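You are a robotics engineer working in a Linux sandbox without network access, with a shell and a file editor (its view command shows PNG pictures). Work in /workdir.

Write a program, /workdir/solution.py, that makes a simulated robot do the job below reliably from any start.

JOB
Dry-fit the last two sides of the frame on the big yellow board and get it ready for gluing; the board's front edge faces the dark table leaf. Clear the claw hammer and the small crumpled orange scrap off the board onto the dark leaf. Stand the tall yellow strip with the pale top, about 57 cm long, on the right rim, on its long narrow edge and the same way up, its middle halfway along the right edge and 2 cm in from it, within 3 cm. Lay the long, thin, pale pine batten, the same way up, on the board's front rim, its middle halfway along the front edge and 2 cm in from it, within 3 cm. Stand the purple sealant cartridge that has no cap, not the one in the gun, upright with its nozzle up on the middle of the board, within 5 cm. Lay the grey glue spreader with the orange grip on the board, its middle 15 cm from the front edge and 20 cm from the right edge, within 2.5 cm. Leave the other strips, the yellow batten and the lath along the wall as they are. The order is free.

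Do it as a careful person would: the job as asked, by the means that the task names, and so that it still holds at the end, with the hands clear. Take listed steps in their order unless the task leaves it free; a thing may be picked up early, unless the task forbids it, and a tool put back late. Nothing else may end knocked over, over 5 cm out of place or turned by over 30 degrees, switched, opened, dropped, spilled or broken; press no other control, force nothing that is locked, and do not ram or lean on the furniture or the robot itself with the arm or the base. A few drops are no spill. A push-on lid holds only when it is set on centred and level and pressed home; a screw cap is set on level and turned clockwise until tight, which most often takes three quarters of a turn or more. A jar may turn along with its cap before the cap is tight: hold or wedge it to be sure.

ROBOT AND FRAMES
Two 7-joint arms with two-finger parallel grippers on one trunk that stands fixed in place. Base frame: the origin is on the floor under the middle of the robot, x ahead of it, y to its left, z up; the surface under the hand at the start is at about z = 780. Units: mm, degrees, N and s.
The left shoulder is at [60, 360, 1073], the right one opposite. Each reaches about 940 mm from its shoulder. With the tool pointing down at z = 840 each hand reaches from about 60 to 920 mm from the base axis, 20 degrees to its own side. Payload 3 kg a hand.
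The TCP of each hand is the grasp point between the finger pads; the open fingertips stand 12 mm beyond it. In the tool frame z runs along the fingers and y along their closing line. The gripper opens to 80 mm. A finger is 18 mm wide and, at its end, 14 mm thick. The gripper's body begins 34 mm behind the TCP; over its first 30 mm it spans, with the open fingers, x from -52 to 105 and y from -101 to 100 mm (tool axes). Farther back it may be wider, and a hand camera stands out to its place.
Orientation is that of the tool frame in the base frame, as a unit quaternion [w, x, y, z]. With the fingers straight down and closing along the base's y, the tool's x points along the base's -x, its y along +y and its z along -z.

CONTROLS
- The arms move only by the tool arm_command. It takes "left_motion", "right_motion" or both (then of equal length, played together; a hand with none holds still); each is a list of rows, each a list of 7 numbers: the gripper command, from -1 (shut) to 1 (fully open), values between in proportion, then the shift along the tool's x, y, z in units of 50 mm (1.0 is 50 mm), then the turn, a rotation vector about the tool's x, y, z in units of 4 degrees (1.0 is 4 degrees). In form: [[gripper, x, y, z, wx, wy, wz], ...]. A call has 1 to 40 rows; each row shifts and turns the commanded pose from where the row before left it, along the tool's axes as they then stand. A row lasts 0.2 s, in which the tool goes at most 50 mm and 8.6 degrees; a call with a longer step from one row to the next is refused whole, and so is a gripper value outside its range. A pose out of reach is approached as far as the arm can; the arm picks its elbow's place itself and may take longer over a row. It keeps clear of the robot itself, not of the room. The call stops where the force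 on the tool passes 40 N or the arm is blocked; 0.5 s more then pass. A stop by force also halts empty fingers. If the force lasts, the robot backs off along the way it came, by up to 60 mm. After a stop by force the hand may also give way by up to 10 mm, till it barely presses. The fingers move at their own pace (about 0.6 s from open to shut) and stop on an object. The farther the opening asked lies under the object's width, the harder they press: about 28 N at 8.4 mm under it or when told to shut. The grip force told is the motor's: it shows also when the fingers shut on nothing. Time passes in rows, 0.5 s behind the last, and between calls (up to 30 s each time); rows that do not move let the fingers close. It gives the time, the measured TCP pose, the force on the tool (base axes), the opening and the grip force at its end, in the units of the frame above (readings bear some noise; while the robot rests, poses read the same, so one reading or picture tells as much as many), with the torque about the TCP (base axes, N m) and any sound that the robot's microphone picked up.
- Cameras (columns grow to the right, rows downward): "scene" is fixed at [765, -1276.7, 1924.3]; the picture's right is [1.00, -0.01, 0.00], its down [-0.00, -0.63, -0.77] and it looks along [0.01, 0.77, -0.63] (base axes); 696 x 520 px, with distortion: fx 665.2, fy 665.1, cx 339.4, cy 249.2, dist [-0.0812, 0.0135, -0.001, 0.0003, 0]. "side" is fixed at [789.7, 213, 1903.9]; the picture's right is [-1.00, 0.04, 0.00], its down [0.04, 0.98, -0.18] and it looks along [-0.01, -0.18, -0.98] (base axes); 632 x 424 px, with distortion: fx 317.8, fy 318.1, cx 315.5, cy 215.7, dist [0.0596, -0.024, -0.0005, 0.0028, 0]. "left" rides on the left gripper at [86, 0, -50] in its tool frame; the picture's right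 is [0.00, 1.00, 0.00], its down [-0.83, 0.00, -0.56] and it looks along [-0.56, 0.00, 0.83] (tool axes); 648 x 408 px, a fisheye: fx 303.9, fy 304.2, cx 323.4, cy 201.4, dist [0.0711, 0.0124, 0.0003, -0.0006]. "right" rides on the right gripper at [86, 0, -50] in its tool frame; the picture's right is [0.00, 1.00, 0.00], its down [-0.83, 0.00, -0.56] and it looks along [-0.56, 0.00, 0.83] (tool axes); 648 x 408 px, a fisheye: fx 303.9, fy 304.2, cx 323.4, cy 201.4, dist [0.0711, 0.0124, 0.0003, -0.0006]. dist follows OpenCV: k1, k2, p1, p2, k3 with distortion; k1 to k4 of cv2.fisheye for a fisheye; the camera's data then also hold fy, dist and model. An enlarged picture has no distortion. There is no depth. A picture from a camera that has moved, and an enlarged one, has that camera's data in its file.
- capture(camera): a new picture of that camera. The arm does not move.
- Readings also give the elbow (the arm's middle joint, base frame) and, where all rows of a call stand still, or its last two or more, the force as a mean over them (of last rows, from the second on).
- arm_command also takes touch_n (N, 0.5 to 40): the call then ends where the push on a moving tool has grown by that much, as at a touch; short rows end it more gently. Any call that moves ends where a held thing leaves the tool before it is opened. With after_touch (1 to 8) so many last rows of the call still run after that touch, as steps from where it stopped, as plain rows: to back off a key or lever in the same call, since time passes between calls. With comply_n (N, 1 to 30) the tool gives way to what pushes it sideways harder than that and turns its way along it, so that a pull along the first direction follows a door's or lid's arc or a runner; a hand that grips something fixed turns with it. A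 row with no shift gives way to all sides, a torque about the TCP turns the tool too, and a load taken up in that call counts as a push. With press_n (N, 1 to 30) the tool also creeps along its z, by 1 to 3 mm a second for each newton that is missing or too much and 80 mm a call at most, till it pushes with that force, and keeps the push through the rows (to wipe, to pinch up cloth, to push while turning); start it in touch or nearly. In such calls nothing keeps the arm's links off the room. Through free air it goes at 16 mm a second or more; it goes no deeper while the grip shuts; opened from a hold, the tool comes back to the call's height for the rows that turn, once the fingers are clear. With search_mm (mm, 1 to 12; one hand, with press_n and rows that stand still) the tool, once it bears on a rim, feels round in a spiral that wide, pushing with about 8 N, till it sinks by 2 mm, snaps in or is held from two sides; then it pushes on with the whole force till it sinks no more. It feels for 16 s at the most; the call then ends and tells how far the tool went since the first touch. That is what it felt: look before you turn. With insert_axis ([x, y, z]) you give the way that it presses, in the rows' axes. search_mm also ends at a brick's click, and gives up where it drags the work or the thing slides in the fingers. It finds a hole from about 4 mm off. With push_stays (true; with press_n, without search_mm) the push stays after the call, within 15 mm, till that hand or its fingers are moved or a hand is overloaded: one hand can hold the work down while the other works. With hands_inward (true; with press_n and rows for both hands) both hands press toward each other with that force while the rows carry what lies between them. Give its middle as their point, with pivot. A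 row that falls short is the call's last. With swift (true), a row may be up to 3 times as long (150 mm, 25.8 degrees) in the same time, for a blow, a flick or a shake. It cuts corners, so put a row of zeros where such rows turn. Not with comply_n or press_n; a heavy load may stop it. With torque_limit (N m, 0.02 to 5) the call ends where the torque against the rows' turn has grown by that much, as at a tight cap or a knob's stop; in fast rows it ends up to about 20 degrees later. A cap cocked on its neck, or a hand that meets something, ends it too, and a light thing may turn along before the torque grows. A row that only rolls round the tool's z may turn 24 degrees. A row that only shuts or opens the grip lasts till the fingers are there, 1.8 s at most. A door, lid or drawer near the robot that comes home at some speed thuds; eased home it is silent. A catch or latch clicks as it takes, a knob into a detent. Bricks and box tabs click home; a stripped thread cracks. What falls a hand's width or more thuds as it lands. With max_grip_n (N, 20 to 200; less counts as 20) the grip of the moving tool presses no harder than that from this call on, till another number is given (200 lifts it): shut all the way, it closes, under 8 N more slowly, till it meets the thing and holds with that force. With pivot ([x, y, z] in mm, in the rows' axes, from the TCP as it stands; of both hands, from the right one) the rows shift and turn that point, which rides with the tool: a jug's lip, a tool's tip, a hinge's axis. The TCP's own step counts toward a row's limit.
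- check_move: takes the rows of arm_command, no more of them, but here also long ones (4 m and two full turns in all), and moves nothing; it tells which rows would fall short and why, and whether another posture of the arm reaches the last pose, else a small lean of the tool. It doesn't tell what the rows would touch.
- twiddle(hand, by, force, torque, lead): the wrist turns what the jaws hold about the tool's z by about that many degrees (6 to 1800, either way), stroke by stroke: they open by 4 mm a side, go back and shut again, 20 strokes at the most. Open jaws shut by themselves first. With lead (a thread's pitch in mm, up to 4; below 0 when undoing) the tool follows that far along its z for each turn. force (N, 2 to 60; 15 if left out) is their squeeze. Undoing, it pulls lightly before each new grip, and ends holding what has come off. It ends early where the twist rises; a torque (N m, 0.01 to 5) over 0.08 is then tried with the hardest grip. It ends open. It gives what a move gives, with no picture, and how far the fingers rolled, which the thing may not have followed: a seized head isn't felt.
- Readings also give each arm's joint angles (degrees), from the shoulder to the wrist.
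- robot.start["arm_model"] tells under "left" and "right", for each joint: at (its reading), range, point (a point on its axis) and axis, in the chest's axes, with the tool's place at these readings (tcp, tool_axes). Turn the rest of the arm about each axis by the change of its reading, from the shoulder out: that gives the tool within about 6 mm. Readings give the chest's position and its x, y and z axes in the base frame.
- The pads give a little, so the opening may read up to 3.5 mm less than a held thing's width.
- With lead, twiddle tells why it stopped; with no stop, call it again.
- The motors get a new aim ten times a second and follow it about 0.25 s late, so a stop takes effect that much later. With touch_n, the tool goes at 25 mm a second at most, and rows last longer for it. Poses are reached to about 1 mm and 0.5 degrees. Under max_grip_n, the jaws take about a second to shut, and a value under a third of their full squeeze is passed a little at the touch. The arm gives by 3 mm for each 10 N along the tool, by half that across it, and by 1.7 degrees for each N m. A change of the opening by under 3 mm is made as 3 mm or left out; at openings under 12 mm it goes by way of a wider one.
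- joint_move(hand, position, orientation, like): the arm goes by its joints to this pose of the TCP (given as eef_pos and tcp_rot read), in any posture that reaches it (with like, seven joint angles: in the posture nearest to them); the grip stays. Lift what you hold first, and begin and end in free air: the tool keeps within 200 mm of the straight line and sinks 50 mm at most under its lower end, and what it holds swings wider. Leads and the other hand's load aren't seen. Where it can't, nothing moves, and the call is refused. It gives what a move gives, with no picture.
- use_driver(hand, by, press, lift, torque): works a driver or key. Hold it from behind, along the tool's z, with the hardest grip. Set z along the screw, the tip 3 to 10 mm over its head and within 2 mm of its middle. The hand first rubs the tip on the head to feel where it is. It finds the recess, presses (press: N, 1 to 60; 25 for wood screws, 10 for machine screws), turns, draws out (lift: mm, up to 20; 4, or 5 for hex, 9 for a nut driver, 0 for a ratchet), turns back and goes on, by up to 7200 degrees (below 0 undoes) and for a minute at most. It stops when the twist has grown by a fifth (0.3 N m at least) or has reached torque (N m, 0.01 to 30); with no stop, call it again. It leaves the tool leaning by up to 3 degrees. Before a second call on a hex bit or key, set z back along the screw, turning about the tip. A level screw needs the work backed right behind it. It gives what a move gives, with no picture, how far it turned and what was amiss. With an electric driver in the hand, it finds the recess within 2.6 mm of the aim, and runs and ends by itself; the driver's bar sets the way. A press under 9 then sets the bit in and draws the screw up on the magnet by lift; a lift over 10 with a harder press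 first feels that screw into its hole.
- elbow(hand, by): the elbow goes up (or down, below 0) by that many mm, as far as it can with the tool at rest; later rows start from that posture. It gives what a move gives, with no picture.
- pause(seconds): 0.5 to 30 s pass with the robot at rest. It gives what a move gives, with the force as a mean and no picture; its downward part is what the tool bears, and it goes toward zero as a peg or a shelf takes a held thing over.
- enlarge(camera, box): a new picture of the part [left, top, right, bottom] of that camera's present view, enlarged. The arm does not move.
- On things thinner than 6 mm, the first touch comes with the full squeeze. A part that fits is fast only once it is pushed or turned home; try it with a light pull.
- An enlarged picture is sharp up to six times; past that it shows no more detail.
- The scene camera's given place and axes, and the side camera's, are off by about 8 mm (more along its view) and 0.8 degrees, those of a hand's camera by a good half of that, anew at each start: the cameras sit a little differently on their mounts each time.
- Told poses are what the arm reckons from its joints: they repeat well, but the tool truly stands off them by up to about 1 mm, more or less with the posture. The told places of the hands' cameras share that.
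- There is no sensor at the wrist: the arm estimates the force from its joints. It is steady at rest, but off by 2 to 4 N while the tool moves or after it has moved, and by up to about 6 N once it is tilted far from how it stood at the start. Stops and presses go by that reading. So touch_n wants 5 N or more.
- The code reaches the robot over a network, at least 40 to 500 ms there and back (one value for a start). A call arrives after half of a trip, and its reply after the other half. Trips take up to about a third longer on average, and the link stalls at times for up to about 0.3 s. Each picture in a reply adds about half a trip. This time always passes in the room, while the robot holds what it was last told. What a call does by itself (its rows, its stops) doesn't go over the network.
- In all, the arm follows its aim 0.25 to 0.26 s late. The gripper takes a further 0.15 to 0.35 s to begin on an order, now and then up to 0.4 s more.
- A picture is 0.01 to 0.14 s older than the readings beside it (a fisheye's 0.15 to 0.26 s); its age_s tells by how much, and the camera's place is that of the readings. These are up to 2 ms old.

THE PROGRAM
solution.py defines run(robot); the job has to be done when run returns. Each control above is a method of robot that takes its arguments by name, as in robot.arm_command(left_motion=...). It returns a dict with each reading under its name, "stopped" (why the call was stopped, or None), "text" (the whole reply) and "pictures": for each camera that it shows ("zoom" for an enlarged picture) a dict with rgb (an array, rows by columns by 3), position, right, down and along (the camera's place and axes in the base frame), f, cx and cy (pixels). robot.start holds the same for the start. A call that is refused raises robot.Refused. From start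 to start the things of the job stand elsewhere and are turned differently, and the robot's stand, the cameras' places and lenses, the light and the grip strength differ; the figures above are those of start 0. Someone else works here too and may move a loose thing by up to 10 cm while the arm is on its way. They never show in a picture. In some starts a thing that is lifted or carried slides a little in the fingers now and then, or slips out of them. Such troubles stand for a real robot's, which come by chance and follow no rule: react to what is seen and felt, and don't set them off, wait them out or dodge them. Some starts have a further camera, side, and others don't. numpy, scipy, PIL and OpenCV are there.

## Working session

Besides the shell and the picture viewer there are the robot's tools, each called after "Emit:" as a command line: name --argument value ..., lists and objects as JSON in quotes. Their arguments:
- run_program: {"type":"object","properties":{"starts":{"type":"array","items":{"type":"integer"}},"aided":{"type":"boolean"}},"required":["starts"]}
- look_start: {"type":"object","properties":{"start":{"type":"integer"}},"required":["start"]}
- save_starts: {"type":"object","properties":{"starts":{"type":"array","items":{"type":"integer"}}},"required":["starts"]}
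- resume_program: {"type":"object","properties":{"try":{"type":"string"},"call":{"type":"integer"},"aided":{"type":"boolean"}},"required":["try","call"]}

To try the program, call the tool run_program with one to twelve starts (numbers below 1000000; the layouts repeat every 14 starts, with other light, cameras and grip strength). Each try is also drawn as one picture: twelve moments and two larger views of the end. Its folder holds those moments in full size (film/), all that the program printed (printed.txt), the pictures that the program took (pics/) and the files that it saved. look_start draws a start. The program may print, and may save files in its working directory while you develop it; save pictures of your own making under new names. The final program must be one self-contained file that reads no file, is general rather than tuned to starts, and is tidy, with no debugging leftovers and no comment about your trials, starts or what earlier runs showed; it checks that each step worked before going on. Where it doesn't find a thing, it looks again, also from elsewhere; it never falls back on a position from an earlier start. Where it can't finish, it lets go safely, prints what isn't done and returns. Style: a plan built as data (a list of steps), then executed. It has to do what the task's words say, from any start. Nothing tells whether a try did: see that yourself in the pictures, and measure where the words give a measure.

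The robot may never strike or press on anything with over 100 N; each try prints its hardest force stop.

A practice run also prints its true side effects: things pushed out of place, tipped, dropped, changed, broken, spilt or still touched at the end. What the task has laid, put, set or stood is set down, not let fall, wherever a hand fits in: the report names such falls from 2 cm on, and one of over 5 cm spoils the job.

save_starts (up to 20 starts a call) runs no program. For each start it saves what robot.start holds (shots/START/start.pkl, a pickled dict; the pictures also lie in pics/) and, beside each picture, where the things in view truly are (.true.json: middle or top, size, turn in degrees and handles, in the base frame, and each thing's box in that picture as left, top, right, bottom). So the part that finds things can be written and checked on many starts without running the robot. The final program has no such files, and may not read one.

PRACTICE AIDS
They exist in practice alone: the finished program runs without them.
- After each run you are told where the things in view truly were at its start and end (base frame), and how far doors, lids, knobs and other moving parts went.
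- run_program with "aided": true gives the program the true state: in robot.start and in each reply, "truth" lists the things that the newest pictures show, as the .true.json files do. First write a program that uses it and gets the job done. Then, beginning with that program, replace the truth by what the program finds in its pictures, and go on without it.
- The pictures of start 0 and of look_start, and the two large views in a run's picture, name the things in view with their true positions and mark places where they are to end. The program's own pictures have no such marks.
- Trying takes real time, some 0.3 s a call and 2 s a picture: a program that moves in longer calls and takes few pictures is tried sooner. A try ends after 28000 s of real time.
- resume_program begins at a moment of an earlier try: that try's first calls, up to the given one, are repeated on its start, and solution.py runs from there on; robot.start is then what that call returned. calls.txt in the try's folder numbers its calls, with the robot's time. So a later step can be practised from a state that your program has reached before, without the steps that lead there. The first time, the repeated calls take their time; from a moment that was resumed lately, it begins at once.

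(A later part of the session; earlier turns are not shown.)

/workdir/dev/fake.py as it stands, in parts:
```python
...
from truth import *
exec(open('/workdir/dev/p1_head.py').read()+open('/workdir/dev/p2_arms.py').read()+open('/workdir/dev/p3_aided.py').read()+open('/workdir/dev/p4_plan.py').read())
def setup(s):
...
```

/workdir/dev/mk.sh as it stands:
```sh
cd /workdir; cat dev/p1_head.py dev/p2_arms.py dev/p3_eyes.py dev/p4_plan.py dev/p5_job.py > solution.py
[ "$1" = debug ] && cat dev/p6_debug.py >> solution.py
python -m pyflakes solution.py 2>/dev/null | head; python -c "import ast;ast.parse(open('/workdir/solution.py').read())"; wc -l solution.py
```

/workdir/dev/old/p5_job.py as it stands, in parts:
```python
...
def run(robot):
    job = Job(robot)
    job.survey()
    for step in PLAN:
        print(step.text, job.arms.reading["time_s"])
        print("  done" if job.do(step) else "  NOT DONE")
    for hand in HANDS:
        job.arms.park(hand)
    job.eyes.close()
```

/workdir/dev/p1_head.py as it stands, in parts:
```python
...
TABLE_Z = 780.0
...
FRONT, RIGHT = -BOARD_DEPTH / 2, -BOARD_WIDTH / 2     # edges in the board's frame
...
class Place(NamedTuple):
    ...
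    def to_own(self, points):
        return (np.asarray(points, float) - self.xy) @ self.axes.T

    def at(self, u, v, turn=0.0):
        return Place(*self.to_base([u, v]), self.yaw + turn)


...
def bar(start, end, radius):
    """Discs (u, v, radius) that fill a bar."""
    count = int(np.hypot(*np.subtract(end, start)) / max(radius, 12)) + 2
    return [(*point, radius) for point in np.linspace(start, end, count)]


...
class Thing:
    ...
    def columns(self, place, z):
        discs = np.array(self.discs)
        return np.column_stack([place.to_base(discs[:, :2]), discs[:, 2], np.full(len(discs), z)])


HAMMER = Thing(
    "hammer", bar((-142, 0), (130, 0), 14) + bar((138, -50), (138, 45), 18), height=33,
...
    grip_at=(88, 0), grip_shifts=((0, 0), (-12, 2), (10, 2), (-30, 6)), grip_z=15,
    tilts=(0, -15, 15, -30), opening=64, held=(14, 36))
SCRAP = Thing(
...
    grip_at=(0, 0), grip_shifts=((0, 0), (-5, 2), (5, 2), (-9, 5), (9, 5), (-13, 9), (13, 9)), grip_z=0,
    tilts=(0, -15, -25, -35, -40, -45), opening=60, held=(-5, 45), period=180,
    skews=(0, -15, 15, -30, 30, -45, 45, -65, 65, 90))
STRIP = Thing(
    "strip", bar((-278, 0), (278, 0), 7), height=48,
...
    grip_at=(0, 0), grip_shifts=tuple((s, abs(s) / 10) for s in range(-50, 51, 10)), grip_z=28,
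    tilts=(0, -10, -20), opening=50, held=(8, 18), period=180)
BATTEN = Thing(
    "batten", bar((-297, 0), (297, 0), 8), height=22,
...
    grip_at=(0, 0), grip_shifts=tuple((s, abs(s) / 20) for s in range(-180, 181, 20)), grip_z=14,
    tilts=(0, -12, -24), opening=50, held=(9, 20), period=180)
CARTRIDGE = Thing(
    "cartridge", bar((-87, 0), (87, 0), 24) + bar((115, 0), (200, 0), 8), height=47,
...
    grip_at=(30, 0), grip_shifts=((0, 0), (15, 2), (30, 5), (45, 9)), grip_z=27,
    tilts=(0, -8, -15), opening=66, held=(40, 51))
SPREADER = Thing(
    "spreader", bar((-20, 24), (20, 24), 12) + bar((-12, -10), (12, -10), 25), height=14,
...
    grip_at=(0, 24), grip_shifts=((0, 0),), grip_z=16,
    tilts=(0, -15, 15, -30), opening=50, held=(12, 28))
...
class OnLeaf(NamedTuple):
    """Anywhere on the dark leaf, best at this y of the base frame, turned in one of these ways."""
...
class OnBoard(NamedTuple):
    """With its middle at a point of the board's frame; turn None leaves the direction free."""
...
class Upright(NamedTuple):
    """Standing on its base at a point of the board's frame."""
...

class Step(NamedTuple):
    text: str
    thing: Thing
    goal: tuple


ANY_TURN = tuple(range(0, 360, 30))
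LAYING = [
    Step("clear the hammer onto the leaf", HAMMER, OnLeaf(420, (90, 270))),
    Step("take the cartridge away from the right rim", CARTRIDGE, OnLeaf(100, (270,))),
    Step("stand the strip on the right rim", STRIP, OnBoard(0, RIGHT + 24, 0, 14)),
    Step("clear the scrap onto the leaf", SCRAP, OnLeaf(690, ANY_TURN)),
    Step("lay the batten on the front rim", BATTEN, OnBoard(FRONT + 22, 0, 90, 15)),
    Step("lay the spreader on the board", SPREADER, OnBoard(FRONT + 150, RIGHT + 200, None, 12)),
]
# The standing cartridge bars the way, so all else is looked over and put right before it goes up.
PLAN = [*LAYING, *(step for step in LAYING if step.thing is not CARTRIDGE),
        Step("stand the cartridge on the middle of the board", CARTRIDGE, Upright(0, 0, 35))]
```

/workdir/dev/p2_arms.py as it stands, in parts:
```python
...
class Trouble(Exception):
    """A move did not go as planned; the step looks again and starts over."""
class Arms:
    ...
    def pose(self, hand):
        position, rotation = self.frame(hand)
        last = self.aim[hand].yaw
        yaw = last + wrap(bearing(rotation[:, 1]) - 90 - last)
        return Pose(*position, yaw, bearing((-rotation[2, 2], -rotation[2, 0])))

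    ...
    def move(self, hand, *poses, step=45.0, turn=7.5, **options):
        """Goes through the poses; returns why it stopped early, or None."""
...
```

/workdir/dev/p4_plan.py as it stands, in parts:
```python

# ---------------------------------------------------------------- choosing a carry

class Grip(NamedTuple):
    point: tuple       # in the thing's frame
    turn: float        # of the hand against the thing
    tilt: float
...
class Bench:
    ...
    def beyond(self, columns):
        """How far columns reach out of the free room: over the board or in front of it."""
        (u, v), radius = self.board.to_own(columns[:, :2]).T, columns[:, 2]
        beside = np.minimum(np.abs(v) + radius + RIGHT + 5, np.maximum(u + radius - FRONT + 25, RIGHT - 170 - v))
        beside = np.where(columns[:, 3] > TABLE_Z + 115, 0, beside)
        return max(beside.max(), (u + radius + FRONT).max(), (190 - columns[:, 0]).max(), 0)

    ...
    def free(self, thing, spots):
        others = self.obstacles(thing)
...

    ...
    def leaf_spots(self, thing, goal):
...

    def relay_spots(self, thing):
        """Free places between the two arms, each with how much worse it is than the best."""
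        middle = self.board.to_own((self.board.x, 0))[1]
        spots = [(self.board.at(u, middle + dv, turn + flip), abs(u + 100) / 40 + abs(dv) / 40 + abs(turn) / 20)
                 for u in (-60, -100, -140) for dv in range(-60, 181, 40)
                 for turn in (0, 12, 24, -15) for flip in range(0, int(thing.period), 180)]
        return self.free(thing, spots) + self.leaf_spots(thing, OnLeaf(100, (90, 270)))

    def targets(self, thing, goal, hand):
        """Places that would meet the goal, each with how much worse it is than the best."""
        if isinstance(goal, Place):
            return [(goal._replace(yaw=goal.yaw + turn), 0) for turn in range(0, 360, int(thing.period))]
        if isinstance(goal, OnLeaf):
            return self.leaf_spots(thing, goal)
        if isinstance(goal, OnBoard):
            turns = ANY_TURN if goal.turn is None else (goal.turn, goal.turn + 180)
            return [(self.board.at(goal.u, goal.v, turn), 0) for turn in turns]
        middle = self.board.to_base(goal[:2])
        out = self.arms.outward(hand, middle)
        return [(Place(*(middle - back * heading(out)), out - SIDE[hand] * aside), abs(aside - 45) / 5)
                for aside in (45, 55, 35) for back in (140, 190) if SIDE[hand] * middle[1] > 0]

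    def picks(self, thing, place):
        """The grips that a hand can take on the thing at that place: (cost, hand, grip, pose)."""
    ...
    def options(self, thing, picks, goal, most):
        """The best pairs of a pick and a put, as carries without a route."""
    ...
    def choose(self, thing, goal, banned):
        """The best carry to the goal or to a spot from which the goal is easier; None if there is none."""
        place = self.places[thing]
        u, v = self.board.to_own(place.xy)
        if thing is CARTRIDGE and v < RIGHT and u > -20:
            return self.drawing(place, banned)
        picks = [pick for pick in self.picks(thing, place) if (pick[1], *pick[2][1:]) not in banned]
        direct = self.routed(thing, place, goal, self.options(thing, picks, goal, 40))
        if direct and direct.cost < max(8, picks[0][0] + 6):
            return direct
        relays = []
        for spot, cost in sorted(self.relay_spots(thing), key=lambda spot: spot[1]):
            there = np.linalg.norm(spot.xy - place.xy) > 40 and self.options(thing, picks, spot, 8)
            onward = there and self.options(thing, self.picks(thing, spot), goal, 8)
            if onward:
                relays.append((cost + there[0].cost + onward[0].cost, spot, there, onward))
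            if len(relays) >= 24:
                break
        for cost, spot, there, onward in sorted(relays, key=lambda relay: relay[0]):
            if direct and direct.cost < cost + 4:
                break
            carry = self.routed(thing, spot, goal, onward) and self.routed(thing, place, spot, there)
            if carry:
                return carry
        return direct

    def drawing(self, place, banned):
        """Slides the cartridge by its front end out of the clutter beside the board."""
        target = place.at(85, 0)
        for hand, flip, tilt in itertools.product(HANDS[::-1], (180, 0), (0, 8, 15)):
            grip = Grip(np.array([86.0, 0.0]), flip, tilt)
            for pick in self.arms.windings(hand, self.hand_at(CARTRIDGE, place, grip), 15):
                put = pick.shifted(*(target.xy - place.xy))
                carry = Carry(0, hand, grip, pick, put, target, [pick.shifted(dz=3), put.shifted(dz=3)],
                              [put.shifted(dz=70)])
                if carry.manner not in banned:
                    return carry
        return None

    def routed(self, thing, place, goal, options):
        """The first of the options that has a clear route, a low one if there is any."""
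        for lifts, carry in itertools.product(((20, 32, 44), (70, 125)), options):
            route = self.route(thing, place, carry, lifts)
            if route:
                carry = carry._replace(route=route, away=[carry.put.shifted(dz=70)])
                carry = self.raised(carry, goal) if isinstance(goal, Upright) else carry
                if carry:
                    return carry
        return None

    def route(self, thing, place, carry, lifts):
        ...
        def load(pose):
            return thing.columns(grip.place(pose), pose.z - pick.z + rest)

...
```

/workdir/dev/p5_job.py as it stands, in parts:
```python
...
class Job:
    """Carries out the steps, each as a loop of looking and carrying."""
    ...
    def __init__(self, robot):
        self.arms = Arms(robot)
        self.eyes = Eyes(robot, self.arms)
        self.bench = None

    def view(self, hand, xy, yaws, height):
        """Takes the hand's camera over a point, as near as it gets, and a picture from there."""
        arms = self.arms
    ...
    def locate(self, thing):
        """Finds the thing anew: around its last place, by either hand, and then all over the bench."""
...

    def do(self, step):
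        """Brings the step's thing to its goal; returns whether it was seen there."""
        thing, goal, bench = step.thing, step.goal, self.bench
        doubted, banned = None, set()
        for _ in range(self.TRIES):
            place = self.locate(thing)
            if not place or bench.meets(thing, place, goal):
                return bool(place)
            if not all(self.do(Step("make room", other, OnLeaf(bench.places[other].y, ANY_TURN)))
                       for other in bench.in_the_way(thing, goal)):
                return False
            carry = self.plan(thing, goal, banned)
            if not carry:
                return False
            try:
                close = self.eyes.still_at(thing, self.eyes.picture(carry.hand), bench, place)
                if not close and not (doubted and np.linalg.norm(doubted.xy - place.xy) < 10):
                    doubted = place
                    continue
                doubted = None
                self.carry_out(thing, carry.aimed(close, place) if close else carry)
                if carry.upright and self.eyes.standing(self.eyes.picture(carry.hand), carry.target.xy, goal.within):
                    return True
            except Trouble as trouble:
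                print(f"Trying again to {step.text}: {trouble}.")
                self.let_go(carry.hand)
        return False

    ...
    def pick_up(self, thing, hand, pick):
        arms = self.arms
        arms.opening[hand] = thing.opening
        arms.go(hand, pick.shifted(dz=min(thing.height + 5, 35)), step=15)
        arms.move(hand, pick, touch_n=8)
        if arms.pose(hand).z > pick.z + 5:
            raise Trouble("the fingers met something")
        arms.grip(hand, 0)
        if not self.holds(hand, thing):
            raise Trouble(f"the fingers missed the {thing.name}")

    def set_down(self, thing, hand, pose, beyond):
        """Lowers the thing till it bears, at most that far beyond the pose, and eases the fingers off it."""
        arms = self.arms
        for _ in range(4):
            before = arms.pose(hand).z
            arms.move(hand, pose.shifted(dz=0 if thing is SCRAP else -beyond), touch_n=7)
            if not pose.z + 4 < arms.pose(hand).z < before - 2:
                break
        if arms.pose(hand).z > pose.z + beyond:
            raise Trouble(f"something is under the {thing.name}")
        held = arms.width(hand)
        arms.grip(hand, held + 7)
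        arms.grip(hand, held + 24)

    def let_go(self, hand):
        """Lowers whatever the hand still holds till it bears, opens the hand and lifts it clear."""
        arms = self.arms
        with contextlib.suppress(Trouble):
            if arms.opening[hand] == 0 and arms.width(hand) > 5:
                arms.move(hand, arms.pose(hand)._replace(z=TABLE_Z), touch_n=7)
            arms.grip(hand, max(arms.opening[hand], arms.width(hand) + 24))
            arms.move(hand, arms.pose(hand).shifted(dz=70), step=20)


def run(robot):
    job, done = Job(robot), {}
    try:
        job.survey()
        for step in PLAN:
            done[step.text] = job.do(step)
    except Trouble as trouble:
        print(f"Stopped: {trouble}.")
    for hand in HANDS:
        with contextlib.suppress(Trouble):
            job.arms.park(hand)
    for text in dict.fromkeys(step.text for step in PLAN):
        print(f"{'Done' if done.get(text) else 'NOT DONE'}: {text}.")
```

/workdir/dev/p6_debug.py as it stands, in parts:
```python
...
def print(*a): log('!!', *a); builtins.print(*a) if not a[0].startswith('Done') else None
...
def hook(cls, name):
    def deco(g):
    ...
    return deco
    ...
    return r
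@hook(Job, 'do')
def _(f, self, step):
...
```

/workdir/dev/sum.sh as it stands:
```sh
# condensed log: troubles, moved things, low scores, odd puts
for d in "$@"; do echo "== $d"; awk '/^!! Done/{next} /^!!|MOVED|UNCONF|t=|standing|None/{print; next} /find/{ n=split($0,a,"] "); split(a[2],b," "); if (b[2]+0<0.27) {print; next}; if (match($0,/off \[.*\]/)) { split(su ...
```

Emit:
run_program --starts '[102,105]' --aided true

```text
start 102: the program ran to its end; ended at 432 s after 183 calls; force stops 0; side effects: none; picture: runs/014_start102/film.png
truly, at the start (base frame, mm): claw hammer middle [683.0, 67.0, 798.0], turned -129.0 degrees; dark table leaf top [329.0, 200.0, 780.0], turned -90.0 degrees; creased film scrap middle [845.0, 160.0, 789.0], its own corners [[825.0, 173.0, 784.0], [838.0, 137.0, 784.0], [865.0, 147.0, 784.0], [852.0, 183.0, 784.0]], 82% lying open; yellow frame strip middle [799.0, 208.0, 810.0], turned 176.0 degrees; right rim strip on the yellow board top [772.0, -218.0, 784.0], turned -90.0 degrees; thin pine batten middle [809.0, -53.0, 797.0], turned -157.0 degrees; front rim on the yellow board top [533.0, 160.0, 784.0], turned -90.0 degrees; sealant cartridge middle [755.0, -273.0, 803.0], turned -94.0 degrees; yellow board top [773.0, 160.0, 784.0], turned -90.0 degrees; plastic glue spreader middle [454.0, -293.0, 787.0], turned 128.0 degrees; yellow board middle [773.0, 160.0, 782.0], turned -90.0 degrees; washer middle [775.0, -385.0, 827.0], turned -90.0 degrees; washer middle [799.0, -355.0, 827.0], turned -90.0 degrees; red nozzle cap middle [516.0, -424.0, 808.0], turned -180.0 degrees; nut middle [785.0, -430.0, 830.0], turned -70.0 degrees; desk stand drawer middle [800.0, -402.0, 798.0], slid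 to 0.0 (shut 0.0, open 100.0)
truly, at the end (base frame, mm): claw hammer middle [330.0, 426.0, 794.0], turned -91.0 degrees; dark table leaf top [329.0, 200.0, 780.0], turned -90.0 degrees; creased film scrap middle [334.0, 692.0, 786.0], its own corners [[339.0, 678.0, 780.0], [344.0, 683.0, 780.0], [329.0, 707.0, 780.0], [325.0, 702.0, 780.0]], 21% lying open; yellow frame strip middle [773.0, -217.0, 804.0], turned 179.0 degrees; right rim strip on the yellow board top [772.0, -218.0, 784.0], turned -90.0 degrees; thin pine batten middle [535.0, 161.0, 791.0], turned -90.0 degrees; front rim on the yellow board top [533.0, 160.0, 784.0], turned -90.0 degrees; sealant cartridge middle [774.0, 159.0, 941.0], turned 44.0 degrees; yellow board top [773.0, 160.0, 784.0], turned -90.0 degrees; plastic glue spreader middle [662.0, -41.0, 791.0], turned 120.0 degrees; caulking gun middle [467.0, -668.0, 802.0], turned 90.0 degrees; gun trigger middle [451.0, -750.0, 800.0], turned to -0.0 degrees (shut 0.0, open 26.0); loaded sealant cartridge middle [517.0, -576.0, 808.0], turned -180.0 degrees; gun push rod middle [517.0, -800.0, 809.0], slid to 0.0 (shut -40.0, open 150.0); gun release tab middle [532.0, -808.0, 811.0], turned to -0.0 degrees (shut 0.0, open 18.0); short chipboard strip middle [603.0, 573.0, 808.0], turned 180.0 degrees
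truly, parts that move: desk stand drawer slides from 0 (shut) to 100 (open) mm: 0 at the start, 0 to 0 on the way, 0 at the end; gun trigger turns from 0 (shut) to 26 (open) degrees: -0 at the start, -0 to -0 on the way, -0 at the end; gun push rod slides from -40 (shut) to 150 (open) mm: 0 at the start, 0 to 0 on the way, 0 at the end; gun release tab turns from 0 (shut) to 18 (open) degrees: -0 at the start, -0 to -0 on the way, -0 at the end; left clip handle turns from 0 (shut) to 142 (open) degrees: 0 at the start, 0 to 0 on the way, 0 at the end; right clip handle turns from 0 (shut) to 142 (open) degrees: 0 at the start, 0 to 0 on the way, 0 at the end; first started nail slides from 0 (shut) to 21 (open) mm: 0 at the start, 0 to 0 on the way, 0 at the end; second started nail slides from 0 (shut) to 21 (open) mm: 0 at the start, 0 to 0 on the way, 0 at the end

start 105: the program ran to its end; ended at 458 s after 188 calls; force stops 0; side effects: none; picture: runs/014_start105/film.png
truly, at the start (base frame, mm): claw hammer middle [783.0, 167.0, 798.0], turned -129.0 degrees; dark table leaf top [429.0, 300.0, 780.0], turned -90.0 degrees; creased film scrap middle [945.0, 260.0, 789.0], its own corners [[925.0, 273.0, 784.0], [938.0, 237.0, 784.0], [965.0, 247.0, 784.0], [952.0, 283.0, 784.0]], 82% lying open; yellow frame strip middle [899.0, 308.0, 810.0], turned 176.0 degrees; right rim strip on the yellow board top [872.0, -118.0, 784.0], turned -90.0 degrees; thin pine batten middle [909.0, 47.0, 797.0], turned -157.0 degrees; front rim on the yellow board top [633.0, 261.0, 784.0], turned -90.0 degrees; sealant cartridge middle [855.0, -173.0, 803.0], turned -94.0 degrees; yellow board top [872.0, 261.0, 784.0], turned -90.0 degrees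; plastic glue spreader middle [493.0, -313.0, 787.0], turned 67.0 degrees; red nozzle cap middle [616.0, -324.0, 808.0], turned -180.0 degrees; washer middle [875.0, -285.0, 827.0], turned -90.0 degrees; washer middle [899.0, -255.0, 827.0], turned -90.0 degrees; nut middle [885.0, -330.0, 830.0], turned -70.0 degrees; desk stand drawer middle [900.0, -302.0, 798.0], slid to 0.0 (shut 0.0, open 100.0); wing nut middle [918.0, -346.0, 836.0], turned -30.0 degrees
truly, at the end (base frame, mm): claw hammer middle [466.0, 422.0, 794.0], turned -91.0 degrees; dark table leaf top [429.0, 300.0, 780.0], turned -90.0 degrees; creased film scrap middle [430.0, 693.0, 786.0], its own corners [[432.0, 678.0, 780.0], [438.0, 683.0, 781.0], [430.0, 709.0, 780.0], [425.0, 705.0, 780.0]], 18% lying open; yellow frame strip middle [872.0, -116.0, 804.0], turned 180.0 degrees; right rim strip on the yellow board top [873.0, -118.0, 784.0], turned -90.0 degrees; thin pine batten middle [634.0, 263.0, 791.0], turned -90.0 degrees; front rim on the yellow board top [633.0, 261.0, 784.0], turned -90.0 degrees; sealant cartridge middle [877.0, 255.0, 941.0], turned 53.0 degrees; yellow board top [872.0, 261.0, 784.0], turned -90.0 degrees; plastic glue spreader middle [759.0, 58.0, 791.0], turned 60.0 degrees; gun trigger middle [551.0, -650.0, 800.0], turned to -0.0 degrees (shut 0.0, open 26.0); caulking gun middle [567.0, -568.0, 802.0], turned 90.0 degrees; gun push rod middle [617.0, -700.0, 809.0], slid to 0.0 (shut -40.0, open 150.0); gun release tab middle [632.0, -707.0, 811.0], turned to -0.0 degrees (shut 0.0, open 18.0); loaded sealant cartridge middle [617.0, -475.0, 808.0], turned -180.0 degrees; short chipboard strip middle [703.0, 673.0, 808.0], turned 180.0 degrees
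truly, parts that move: desk stand drawer slides from 0 (shut) to 100 (open) mm: 0 at the start, 0 to 0 on the way, 0 at the end; gun push rod slides from -40 (shut) to 150 (open) mm: 0 at the start, 0 to 0 on the way, 0 at the end; gun release tab turns from 0 (shut) to 18 (open) degrees: -0 at the start, -0 to -0 on the way, -0 at the end; gun trigger turns from 0 (shut) to 26 (open) degrees: -0 at the start, -0 to -0 on the way, -0 at the end; left clip handle turns from 0 (shut) to 142 (open) degrees: 0 at the start, 0 to 0 on the way, 0 at the end; right clip handle turns from 0 (shut) to 142 (open) degrees: 0 at the start, 0 to 0 on the way, 0 at the end; first started nail slides from 0 (shut) to 21 (open) mm: 0 at the start, 0 to 0 on the way, 0 at the end
```

```bash
cd /workdir && W=190 sh dev/sum.sh 014_start102 014_start105; grep -h -B1 -A1 "put dz" runs/01[23]*/log.txt | grep "put dz" | awk '{printf "%s/%s ",$3,$5}'; echo; ls runs/013_start105/pics | wc -l; sed -n '150,156p' runs/013_start105/calls.txt
```

```text
== 014_start102
  standing 35 True
== 014_start105
    put dz -6.7 w 13.0
  find scrap [21] l 0.44 [-442, 433, -79.1] off [3, -2, -19.1]
    t=337 SHIFTED thin pine batten [0.0, 0.0, -5.0] -90.0 0
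    t=375 SLID [0, -2, 6.9] tilt 4 z 816.0 w 20.8 30
    put dz 6.1 w 20.8
    t=433 SLID [-1, 0, 4.7] tilt 90 z 834.0 w 45.2 6
    t=440 SLID [1, 1, 2.7] tilt 70 z 879.0 w 45.2 30
  standing 35 True
-0.1/23.8 0.1/45.2 0.2/45.5 7.7/45.2 -5.5/13.0 0.0/13.0 -0.6/1.8 -0.7/14.5 -0.7/14.5 0.4/21.2 2.9/45.2 -0.6/23.7 -0.1/45.3 1.7/45.3 -7.1/12.9 -1.0/12.9 0.2/1.8 -0.9/14.7 2.4/21.3 -1.1/45.3 -0.1/23.8 0.0/45.2 0.5/45.2 19.5/12.5 18.5/12.3 0.1/12.9 0.4/12.9 -0.3/1.5 -2.6/14.6 0.1/21.3 -4.0/45.2 -0.2/23.7 -0.5/45.3 0.6/45.3 -5.6/12.9 -0.6/12.9 -0.3/1.6 -1.7/14.5 -0.6/21.3 1.1/45.3 0.0/23.7 -0.3/45.4 0.0/45.4 -5.9/12.8 -0.6/12.8 0.5/1.6 -1.3/14.4 0.8/21.1 -2.4/45.4 0.4/23.5 -0.3/45.2 2.1/45.2 -7.0/12.8 -0.1/13.0 0.2/1.8 -0.4/14.5 0.1/21.0 -4.2/45.2 
98
150 362.7 s arm_command
151 362.9 s capture
152 370.3 s arm_command
153 371.2 s arm_command
154 371.3 s capture
155 376.1 s arm_command
156 376.1 s check_move
```

```bash
cd /workdir/dev && cat fake.py && python - <<'E'
s=open('p1_head.py').read()
a=s.index('class Step(')
s=s[:a]+'''class Step(NamedTuple):
    """A thing and its goal; the steps under holding are looked over, and put right, before each try."""
    text: str
    thing: Thing
    goal: tuple
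    holding: tuple = ()


ANY_TURN = tuple(range(0, 360, 30))
CLEAR_HAMMER = Step("clear the hammer onto the leaf", HAMMER, OnLeaf(420, (90, 270)))
CLEAR_SCRAP = Step("clear the scrap onto the leaf", SCRAP, OnLeaf(690, ANY_TURN))
LAY_BATTEN = Step("lay the batten on the front rim", BATTEN, OnBoard(FRONT + 22, 0, 90, 15))
STAND_STRIP = Step("stand the strip on the right rim", STRIP, OnBoard(0, RIGHT + 24, 0, 14))
LAY_SPREADER = Step("lay the spreader on the board", SPREADER, OnBoard(FRONT + 150, RIGHT + 200, None, 12))
PLAN = [
    CLEAR_HAMMER,
    Step("take the cartridge away from the right rim", CARTRIDGE, OnLeaf(100, (270,))),
    Step("set the strip aside, so that it and the batten need not cross", STRIP, OnBoard(30, 238, -30, 25)),
    CLEAR_SCRAP,
    LAY_BATTEN,
    STAND_STRIP,
    LAY_SPREADER,
    Step("stand the cartridge on the middle of the board", CARTRIDGE, Upright(0, 0, 35),
         holding=(CLEAR_SCRAP, CLEAR_HAMMER, LAY_BATTEN, STAND_STRIP, LAY_SPREADER)),
]
'''
s=s.replace("grip_shifts=tuple((s, abs(s) / 10) for s in range(-50, 51, 10))","grip_shifts=tuple((s, abs(s) / 12) for s in range(-90, 91, 15))")
s=s.replace('bar((-297, 0), (297, 0), 8), height=22','bar((-297, 0), (297, 0), 8), height=18')
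open('p1_head.py','w').write(s)

s=open('p4_plan.py').read()
s=s.replace('''# ---------------------------------------------------------------- choosing a carry
''','''# ---------------------------------------------------------------- choosing a carry

LOW, OVER, HIGH = (10,), (36, 54), (75, 125)     # lifts above the board; a low carry goes around all things

''')
a=s.index('    def relay_spots'); b=s.index('    def targets')
s=s[:a]+'''    def relay_spots(self, thing):
        """Free places between the two arms, each with how much worse it is than the best."""
        middle = self.board.to_own((self.board.x, 0))[1]
        spots = [(self.board.at(u, middle + dv, turn + flip), abs(u + 100) / 40 + abs(dv) / 40)
                 for u in (-20, -60, -100, -140) for dv in range(-60, 181, 40)
                 for turn in range(-15, 91, 15) for flip in range(0, thing.period, 180)]
        inside = [(place, cost) for place, cost in spots if not self.beyond(thing.columns(place, TABLE_Z))]
        return self.free(thing, inside) + self.leaf_spots(thing, OnLeaf(100, (90, 270)))

'''+s[b:]
a=s.index('        direct = self.routed(thing, place, goal'); b=s.index('    def drawing')
s=s[:a]+'''        for lifts in ([LOW], [LOW, OVER, HIGH]) if thing is STRIP else ([LOW, OVER, HIGH],):
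            carry = self.direct_or_relayed(thing, picks, goal, lifts)
            if carry:
                return carry
        return None

    def direct_or_relayed(self, thing, picks, goal, lifts):
        place = self.places[thing]
        direct = self.routed(thing, place, goal, self.options(thing, picks, goal, 40), lifts)
        if direct and direct.cost < max(8, picks[0][0] + 6):
            return direct
        relays = []
        for spot, cost in sorted(self.relay_spots(thing), key=lambda spot: spot[1]):
            there = np.linalg.norm(spot.xy - place.xy) > 40 and self.options(thing, picks, spot, 8)
            onward = there and self.options(thing, self.picks(thing, spot), goal, 8)
            if onward:
                relays.append((cost + there[0].cost + onward[0].cost, spot, there, onward))
            if len(relays) >= 24:
                break
        for cost, spot, there, onward in sorted(relays, key=lambda relay: relay[0]):
            if direct and direct.cost < cost + 4:
                break
            carry = self.routed(thing, spot, goal, onward, lifts) and self.routed(thing, place, spot, there, lifts)
            if carry:
                return carry
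        return direct

'''+s[b:]
s=s.replace('''    def routed(self, thing, place, goal, options):''','''    def routed(self, thing, place, goal, options, lifts):''')
s=s.replace('''        for lifts, carry in itertools.product(((20, 32, 44), (70, 125)), options):
            route = self.route(thing, place, carry, lifts)''','''        for heights, carry in itertools.product(lifts, options):
            route = self.route(thing, place, carry, heights)''')
s=s.replace('''pose.z - pick.z + rest)''','''TABLE_Z if lifts is LOW else pose.z - pick.z + rest)''')
open('p4_plan.py','w').write(s)

s=open('p5_job.py').read()
s=s.replace('''        self.bench = None

''','''        self.bench = None
        self.done = {}

''',1)
a=s.index('    def do(self'); b=s.index('            place = self.locate(thing)')
s=s[:a]+'''    def do(self, step):
        self.done[step.text] = False
        self.done[step.text] = self.achieve(step)
        return self.done[step.text]

    def achieve(self, step):
        """Brings the step's thing to its goal; returns whether it was seen there."""
        thing, goal, bench = step.thing, step.goal, self.bench
        doubted, banned = None, set()
        for _ in range(self.TRIES):
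            for earlier in step.holding:
                if self.done.get(earlier.text):
                    self.do(earlier)
'''+s[b:]
s=s.replace('''if not all(self.do(Step("make room", other''','''if not all(self.achieve(Step("make room", other''')
s=s.replace('''        if arms.pose(hand).z > pose.z + beyond:
            raise Trouble(f"something is under the {thing.name}")
''','')
s=s.replace("-beyond), touch_n=7)","-beyond), step=2.5, touch_n=7)").replace("arms.move(hand, pick, touch_n=8)","arms.move(hand, pick, step=3.5, touch_n=8)")
s=s.replace("._replace(z=TABLE_Z), touch_n=7)","._replace(z=TABLE_Z), step=2.5, touch_n=7)")
s=s.replace('''    job, done = Job(robot), {}
''','''    job = Job(robot)
''').replace("            done[step.text] = job.do(step)\n","            job.do(step)\n")
s=s.replace('''    for text in dict.fromkeys(step.text for step in PLAN):
        print(f"{'Done' if done.get(text) else 'NOT DONE'}: {text}.")''','''    for step in PLAN:
        print(f"{'Done' if job.done.get(step.text) else 'NOT DONE'}: {step.text}.")''')
open('p5_job.py','w').write(s)
s=open('p6_debug.py').read()
s=s.replace("@hook(Job, 'do')","@hook(Job, 'achieve')")
open('p6_debug.py','w').write(s)
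E
```

```text
# kinematic stand-in for the robot, to try the planner off line
import sys, time; sys.path.insert(0,'/workdir/dev')
from truth import *
exec(open('/workdir/dev/p1_head.py').read()+open('/workdir/dev/p2_arms.py').read()+open('/workdir/dev/p3_aided.py').read()+open('/workdir/dev/p4_plan.py').read())
def setup(s):
    class R:
        start=start(s); Refused=KeyError
        def check_move(self,**k): 
            n=len(list(k.values())[0]); 
            if n>40: print('TOO MANY ROWS',n)
            return {'text':'ok'}
    R.start['truth']=list(truth(s).values())
    r=R(); A=Arms(r); E=Eyes(r); b=Bench(A,E.rough_board(),-315.)
    for th in (HAMMER, STRIP, BATTEN, CARTRIDGE, SPREADER, SCRAP): b.places[th]=E.find(th,[],b)
    return b
if __name__=='__main__':
  for s in map(int,sys.argv[1:]):
    b=setup(s); print('start',s,b.board)
    for st in PLAN:
        for i in range(3):
            if b.meets(st.thing,b.places[st.thing],st.goal): break
            t=time.time(); c=b.choose(st.thing,st.goal,set()); relay=c and not c.upright and not b.meets(st.thing,c.target,st.goal)
            I=lambda p:np.round(p).astype(int).tolist()
            print('  ',st.thing.name,'relay' if relay else '',c and (round(float(c.cost),1),c.hand,I(c.pick),len(c.route),int(c.route[0].z-c.pick.z),I(c.put), 'off',int(np.linalg.norm(c.pick.xyz[:2]-b.places[st.thing].xy))),'%.1fs'%(time.time()-t))
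            if not c: break
            b.places[st.thing]=c.target; b.arms.aim[c.hand]=c.put
            if c.upright: break
```

```bash
cd /workdir/dev; ls; cat mk.sh; wc -l p*.py; cat p1_head.py
```

```text
base.py
cam.py
data.py
e1.py
e2.py
e3.py
e4.py
fake.py
mk.sh
mk_aided.sh
old
p1_head.py
p2_arms.py
p3_aided.py
p3_eyes.py
p4_plan.py
p5_job.py
p6_debug.py
pv.py
sheet.py
show.sh
sum.sh
t1.py
t2.py
t3.py
t4.py
t5.py
t6.py
t7.py
t8.py
t9.py
truth.py
vis.py
cd /workdir; cat dev/p1_head.py dev/p2_arms.py dev/p3_eyes.py dev/p4_plan.py dev/p5_job.py > solution.py
[ "$1" = debug ] && cat dev/p6_debug.py >> solution.py
python -m pyflakes solution.py 2>/dev/null | head; python -c "import ast;ast.parse(open('/workdir/solution.py').read())"; wc -l solution.py
  244 p1_head.py
  176 p2_arms.py
   46 p3_aided.py
  303 p3_eyes.py
  285 p4_plan.py
  205 p5_job.py
   92 p6_debug.py
    6 pv.py
 1357 total
"""Dry-fit the last two sides of the frame on the yellow board and get it ready for gluing.

PLAN lists the steps. Each step is a closed loop: look for the thing, stop if it is at its goal,
else choose a hand, a grip and a route, carry it there and look again. A thing that no one hand
can take all the way is set down on the dark leaf for the other hand. Units: mm, degrees, N.
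"""
import contextlib
import itertools
from dataclasses import dataclass
from typing import NamedTuple

import cv2
import numpy as np
from scipy.optimize import least_squares
from scipy.spatial.transform import Rotation

TABLE_Z = 780.0
BOARD_Z = TABLE_Z + 4.0
BOARD_DEPTH, BOARD_WIDTH = 523.0, 801.0
FRONT, RIGHT = -BOARD_DEPTH / 2, -BOARD_WIDTH / 2     # edges in the board's frame
LEAF_WIDTH, LEAF_SEAM = 257.0, 15.0                   # a dark seam joins the leaf to the bench
HANDS = ("left", "right")
SIDE = {"left": 1, "right": -1}


# ---------------------------------------------------------------- geometry

def heading(angle):
    return np.array([np.cos(np.radians(angle)), np.sin(np.radians(angle))])


def bearing(vector):
    return float(np.degrees(np.arctan2(vector[1], vector[0])))


def wrap(angle, period=360.0):
    return (angle + period / 2) % period - period / 2


def unit(vector):
    return vector / max(np.linalg.norm(vector), 1e-9)


class Place(NamedTuple):
    """A frame on the table: its origin and the direction of its first axis."""
    x: float
    y: float
    yaw: float

    @property
    def xy(self):
        return np.array([self.x, self.y])

    @property
    def axes(self):
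        return np.array([heading(self.yaw), heading(self.yaw + 90)])

    def to_base(self, points):
        return self.xy + np.asarray(points, float) @ self.axes

    def to_own(self, points):
        return (np.asarray(points, float) - self.xy) @ self.axes.T

    def at(self, u, v, turn=0.0):
        return Place(*self.to_base([u, v]), self.yaw + turn)


class Pose(NamedTuple):
    """A hand's TCP. With tilt 0 the fingers point down and the camera is on the side opposite to
    yaw; tilt leans the fingers toward yaw. Yaw is not wrapped: it tells how the wrist is wound."""
    x: float
    y: float
    z: float
    yaw: float
    tilt: float

    @property
    def xyz(self):
        return np.array(self[:3])

    @property
    def rotation(self):
        (cy, sy), (ct, st) = heading(self.yaw), heading(self.tilt)
        return np.array([[-cy * ct, -sy, cy * st], [-sy * ct, cy, sy * st], [-st, 0.0, -ct]])

    def shifted(self, dx=0.0, dy=0.0, dz=0.0):
        return self._replace(x=self.x + dx, y=self.y + dy, z=self.z + dz)


def subdivide(poses, step, turn):
    """The poses after the first one, with more between them: at most step and turn apart."""
    fine = []
    for a, b in zip(poses, poses[1:]):
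        change = np.subtract(b, a)
        count = int(np.ceil(max(np.linalg.norm(change[:3]) / step, np.hypot(*change[3:]) / turn, 1)))
        fine += [Pose(*(a + change * (i + 1) / count)) for i in range(count)]
    return fine


def gap(movers, obstacles):
    """Least room between columns (x, y, radius, bottom) and columns (x, y, radius, top)."""
    if not len(obstacles):
        return np.inf
    a, b = movers[:, None], obstacles[None]
    beside = np.hypot(a[..., 0] - b[..., 0], a[..., 1] - b[..., 1]) - a[..., 2] - b[..., 2]
    return float(np.maximum(beside, a[..., 3] - b[..., 3]).min())


def bar(start, end, radius):
    """Discs (u, v, radius) that fill a bar."""
    count = int(np.hypot(*np.subtract(end, start)) / max(radius, 12)) + 2
    return [(*point, radius) for point in np.linspace(start, end, count)]


# ---------------------------------------------------------------- the things

TINTS = {   # of log red, green and blue
    "pale": lambda red, green, blue: blue,
    "white": lambda red, green, blue: (red + blue) / 2,
    "black": lambda red, green, blue: 0.5 * blue - 1.5 * red,
    "cool": lambda red, green, blue: blue - red,
    "purple": lambda red, green, blue: np.maximum(np.minimum(red + 0.1, blue) - green, -0.05),
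    "orange": lambda red, green, blue: np.minimum(red - green, 1.2 * (green - blue)),
}


class Part(NamedTuple):
    """A rectangle of a thing that stands out in a tint from both its sides, along one axis or both."""
    tint: str
    contrast: float          # a modest contrast in that tint
    middle: tuple
    size: tuple
    weight: float = 1.0
    axes: tuple = (1,)


@dataclass(frozen=True, eq=False)
class Thing:
    """A thing as it lies, in its own frame; the fingers close across its first axis."""
    name: str
    discs: list              # its footprint
    height: float
    parts: tuple             # how it looks from above
    seen_at: float           # the height of those parts
    grip_at: tuple           # the best point to hold it
    grip_shifts: tuple       # other points along its axis, each with how much worse it is
    grip_z: float            # the TCP's height over its underside
    tilts: tuple
    opening: float
    held: tuple              # the openings that mean it is held
    period: int = 360        # the turn after which it is the same again
    skews: tuple = (0,)      # how far the hand may be turned against it

    @property
    def extent(self):
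        return max(np.hypot(u, v) + radius for u, v, radius in self.discs)

    def columns(self, place, z):
        discs = np.array(self.discs)
        return np.column_stack([place.to_base(discs[:, :2]), discs[:, 2], np.full(len(discs), z)])


HAMMER = Thing(
    "hammer", bar((-142, 0), (130, 0), 14) + bar((138, -50), (138, 45), 18), height=33,
    parts=(Part("black", 0.15, (-25, 0), (264, 23), 0.6), Part("pale", 0.2, (141, 5), (25, 100), 0.4, (0,))), seen_at=18,
    grip_at=(88, 0), grip_shifts=((0, 0), (-12, 2), (10, 2), (-30, 6)), grip_z=15,
    tilts=(0, -15, 15, -30), opening=64, held=(14, 36))
SCRAP = Thing(
    "scrap", [(0, 0, 23)], height=10, parts=(), seen_at=4,
    grip_at=(0, 0), grip_shifts=((0, 0), (-5, 2), (5, 2), (-9, 5), (9, 5), (-13, 9), (13, 9)), grip_z=0,
    tilts=(0, -15, -25, -35, -40, -45), opening=60, held=(-5, 45), period=180,
    skews=(0, -15, 15, -30, 30, -45, 45, -65, 65, 90))
STRIP = Thing(
    "strip", bar((-278, 0), (278, 0), 7), height=48,
    parts=(Part("pale", 0.15, (0, 0), (570, 13), 0.75), Part("white", 0.08, (80, 0), (124, 10), 0.25, (0, 1))), seen_at=43,
    grip_at=(0, 0), grip_shifts=tuple((s, abs(s) / 12) for s in range(-90, 91, 15)), grip_z=28,
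    tilts=(0, -10, -20), opening=50, held=(8, 18), period=180)
BATTEN = Thing(
    "batten", bar((-297, 0), (297, 0), 8), height=18,
    parts=(Part("pale", 0.2, (0, 0), (610, 15)),), seen_at=16,
    grip_at=(0, 0), grip_shifts=tuple((s, abs(s) / 20) for s in range(-180, 181, 20)), grip_z=14,
    tilts=(0, -12, -24), opening=50, held=(9, 20), period=180)
CARTRIDGE = Thing(
    "cartridge", bar((-87, 0), (87, 0), 24) + bar((115, 0), (200, 0), 8), height=47,
    parts=(Part("purple", 0.06, (-2, 0), (216, 46), 0.75), Part("white", 0.1, (150, 0), (80, 13), 0.25)), seen_at=31,
    grip_at=(30, 0), grip_shifts=((0, 0), (15, 2), (30, 5), (45, 9)), grip_z=27,
    tilts=(0, -8, -15), opening=66, held=(40, 51))
SPREADER = Thing(
    "spreader", bar((-20, 24), (20, 24), 12) + bar((-12, -10), (12, -10), 25), height=14,
    parts=(Part("orange", 0.12, (0, 23), (58, 22), 0.6), Part("cool", 0.05, (0, -11), (52, 42), 0.4, (0,))), seen_at=7,
    grip_at=(0, 24), grip_shifts=((0, 0),), grip_z=16,
    tilts=(0, -15, 15, -30), opening=50, held=(12, 28))
CARTRIDGE_BASE, CARTRIDGE_RADIUS = -110.0, 23.5
THINGS = (STRIP, BATTEN, HAMMER, CARTRIDGE, SPREADER, SCRAP)     # each is looked for knowing those before it


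# ---------------------------------------------------------------- the plan

class OnLeaf(NamedTuple):
    """Anywhere on the dark leaf, best at this y of the base frame, turned in one of these ways."""
    y: float
    turns: tuple


class OnBoard(NamedTuple):
    """With its middle at a point of the board's frame; turn None leaves the direction free."""
    u: float
    v: float
    turn: float
    within: float


class Upright(NamedTuple):
    """Standing on its base at a point of the board's frame."""
    u: float
    v: float
    within: float


class Step(NamedTuple):
    """A thing and its goal; the steps under holding are looked over, and put right, before each try."""
    text: str
    thing: Thing
    goal: tuple
    holding: tuple = ()


ANY_TURN = tuple(range(0, 360, 30))
CLEAR_HAMMER = Step("clear the hammer onto the leaf", HAMMER, OnLeaf(420, (90, 270)))
CLEAR_SCRAP = Step("clear the scrap onto the leaf", SCRAP, OnLeaf(690, ANY_TURN))
LAY_BATTEN = Step("lay the batten on the front rim", BATTEN, OnBoard(FRONT + 22, 0, 90, 15))
STAND_STRIP = Step("stand the strip on the right rim", STRIP, OnBoard(0, RIGHT + 24, 0, 14))
LAY_SPREADER = Step("lay the spreader on the board", SPREADER, OnBoard(FRONT + 150, RIGHT + 200, None, 12))
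PLAN = [
    CLEAR_HAMMER,
    Step("take the cartridge away from the right rim", CARTRIDGE, OnLeaf(100, (270,))),
    Step("set the strip aside, so that it and the batten need not cross", STRIP, OnBoard(30, 238, -30, 25)),
    CLEAR_SCRAP,
    LAY_BATTEN,
    STAND_STRIP,
    LAY_SPREADER,
    Step("stand the cartridge on the middle of the board", CARTRIDGE, Upright(0, 0, 35),
         holding=(CLEAR_SCRAP, CLEAR_HAMMER, LAY_BATTEN, STAND_STRIP, LAY_SPREADER)),
]
```

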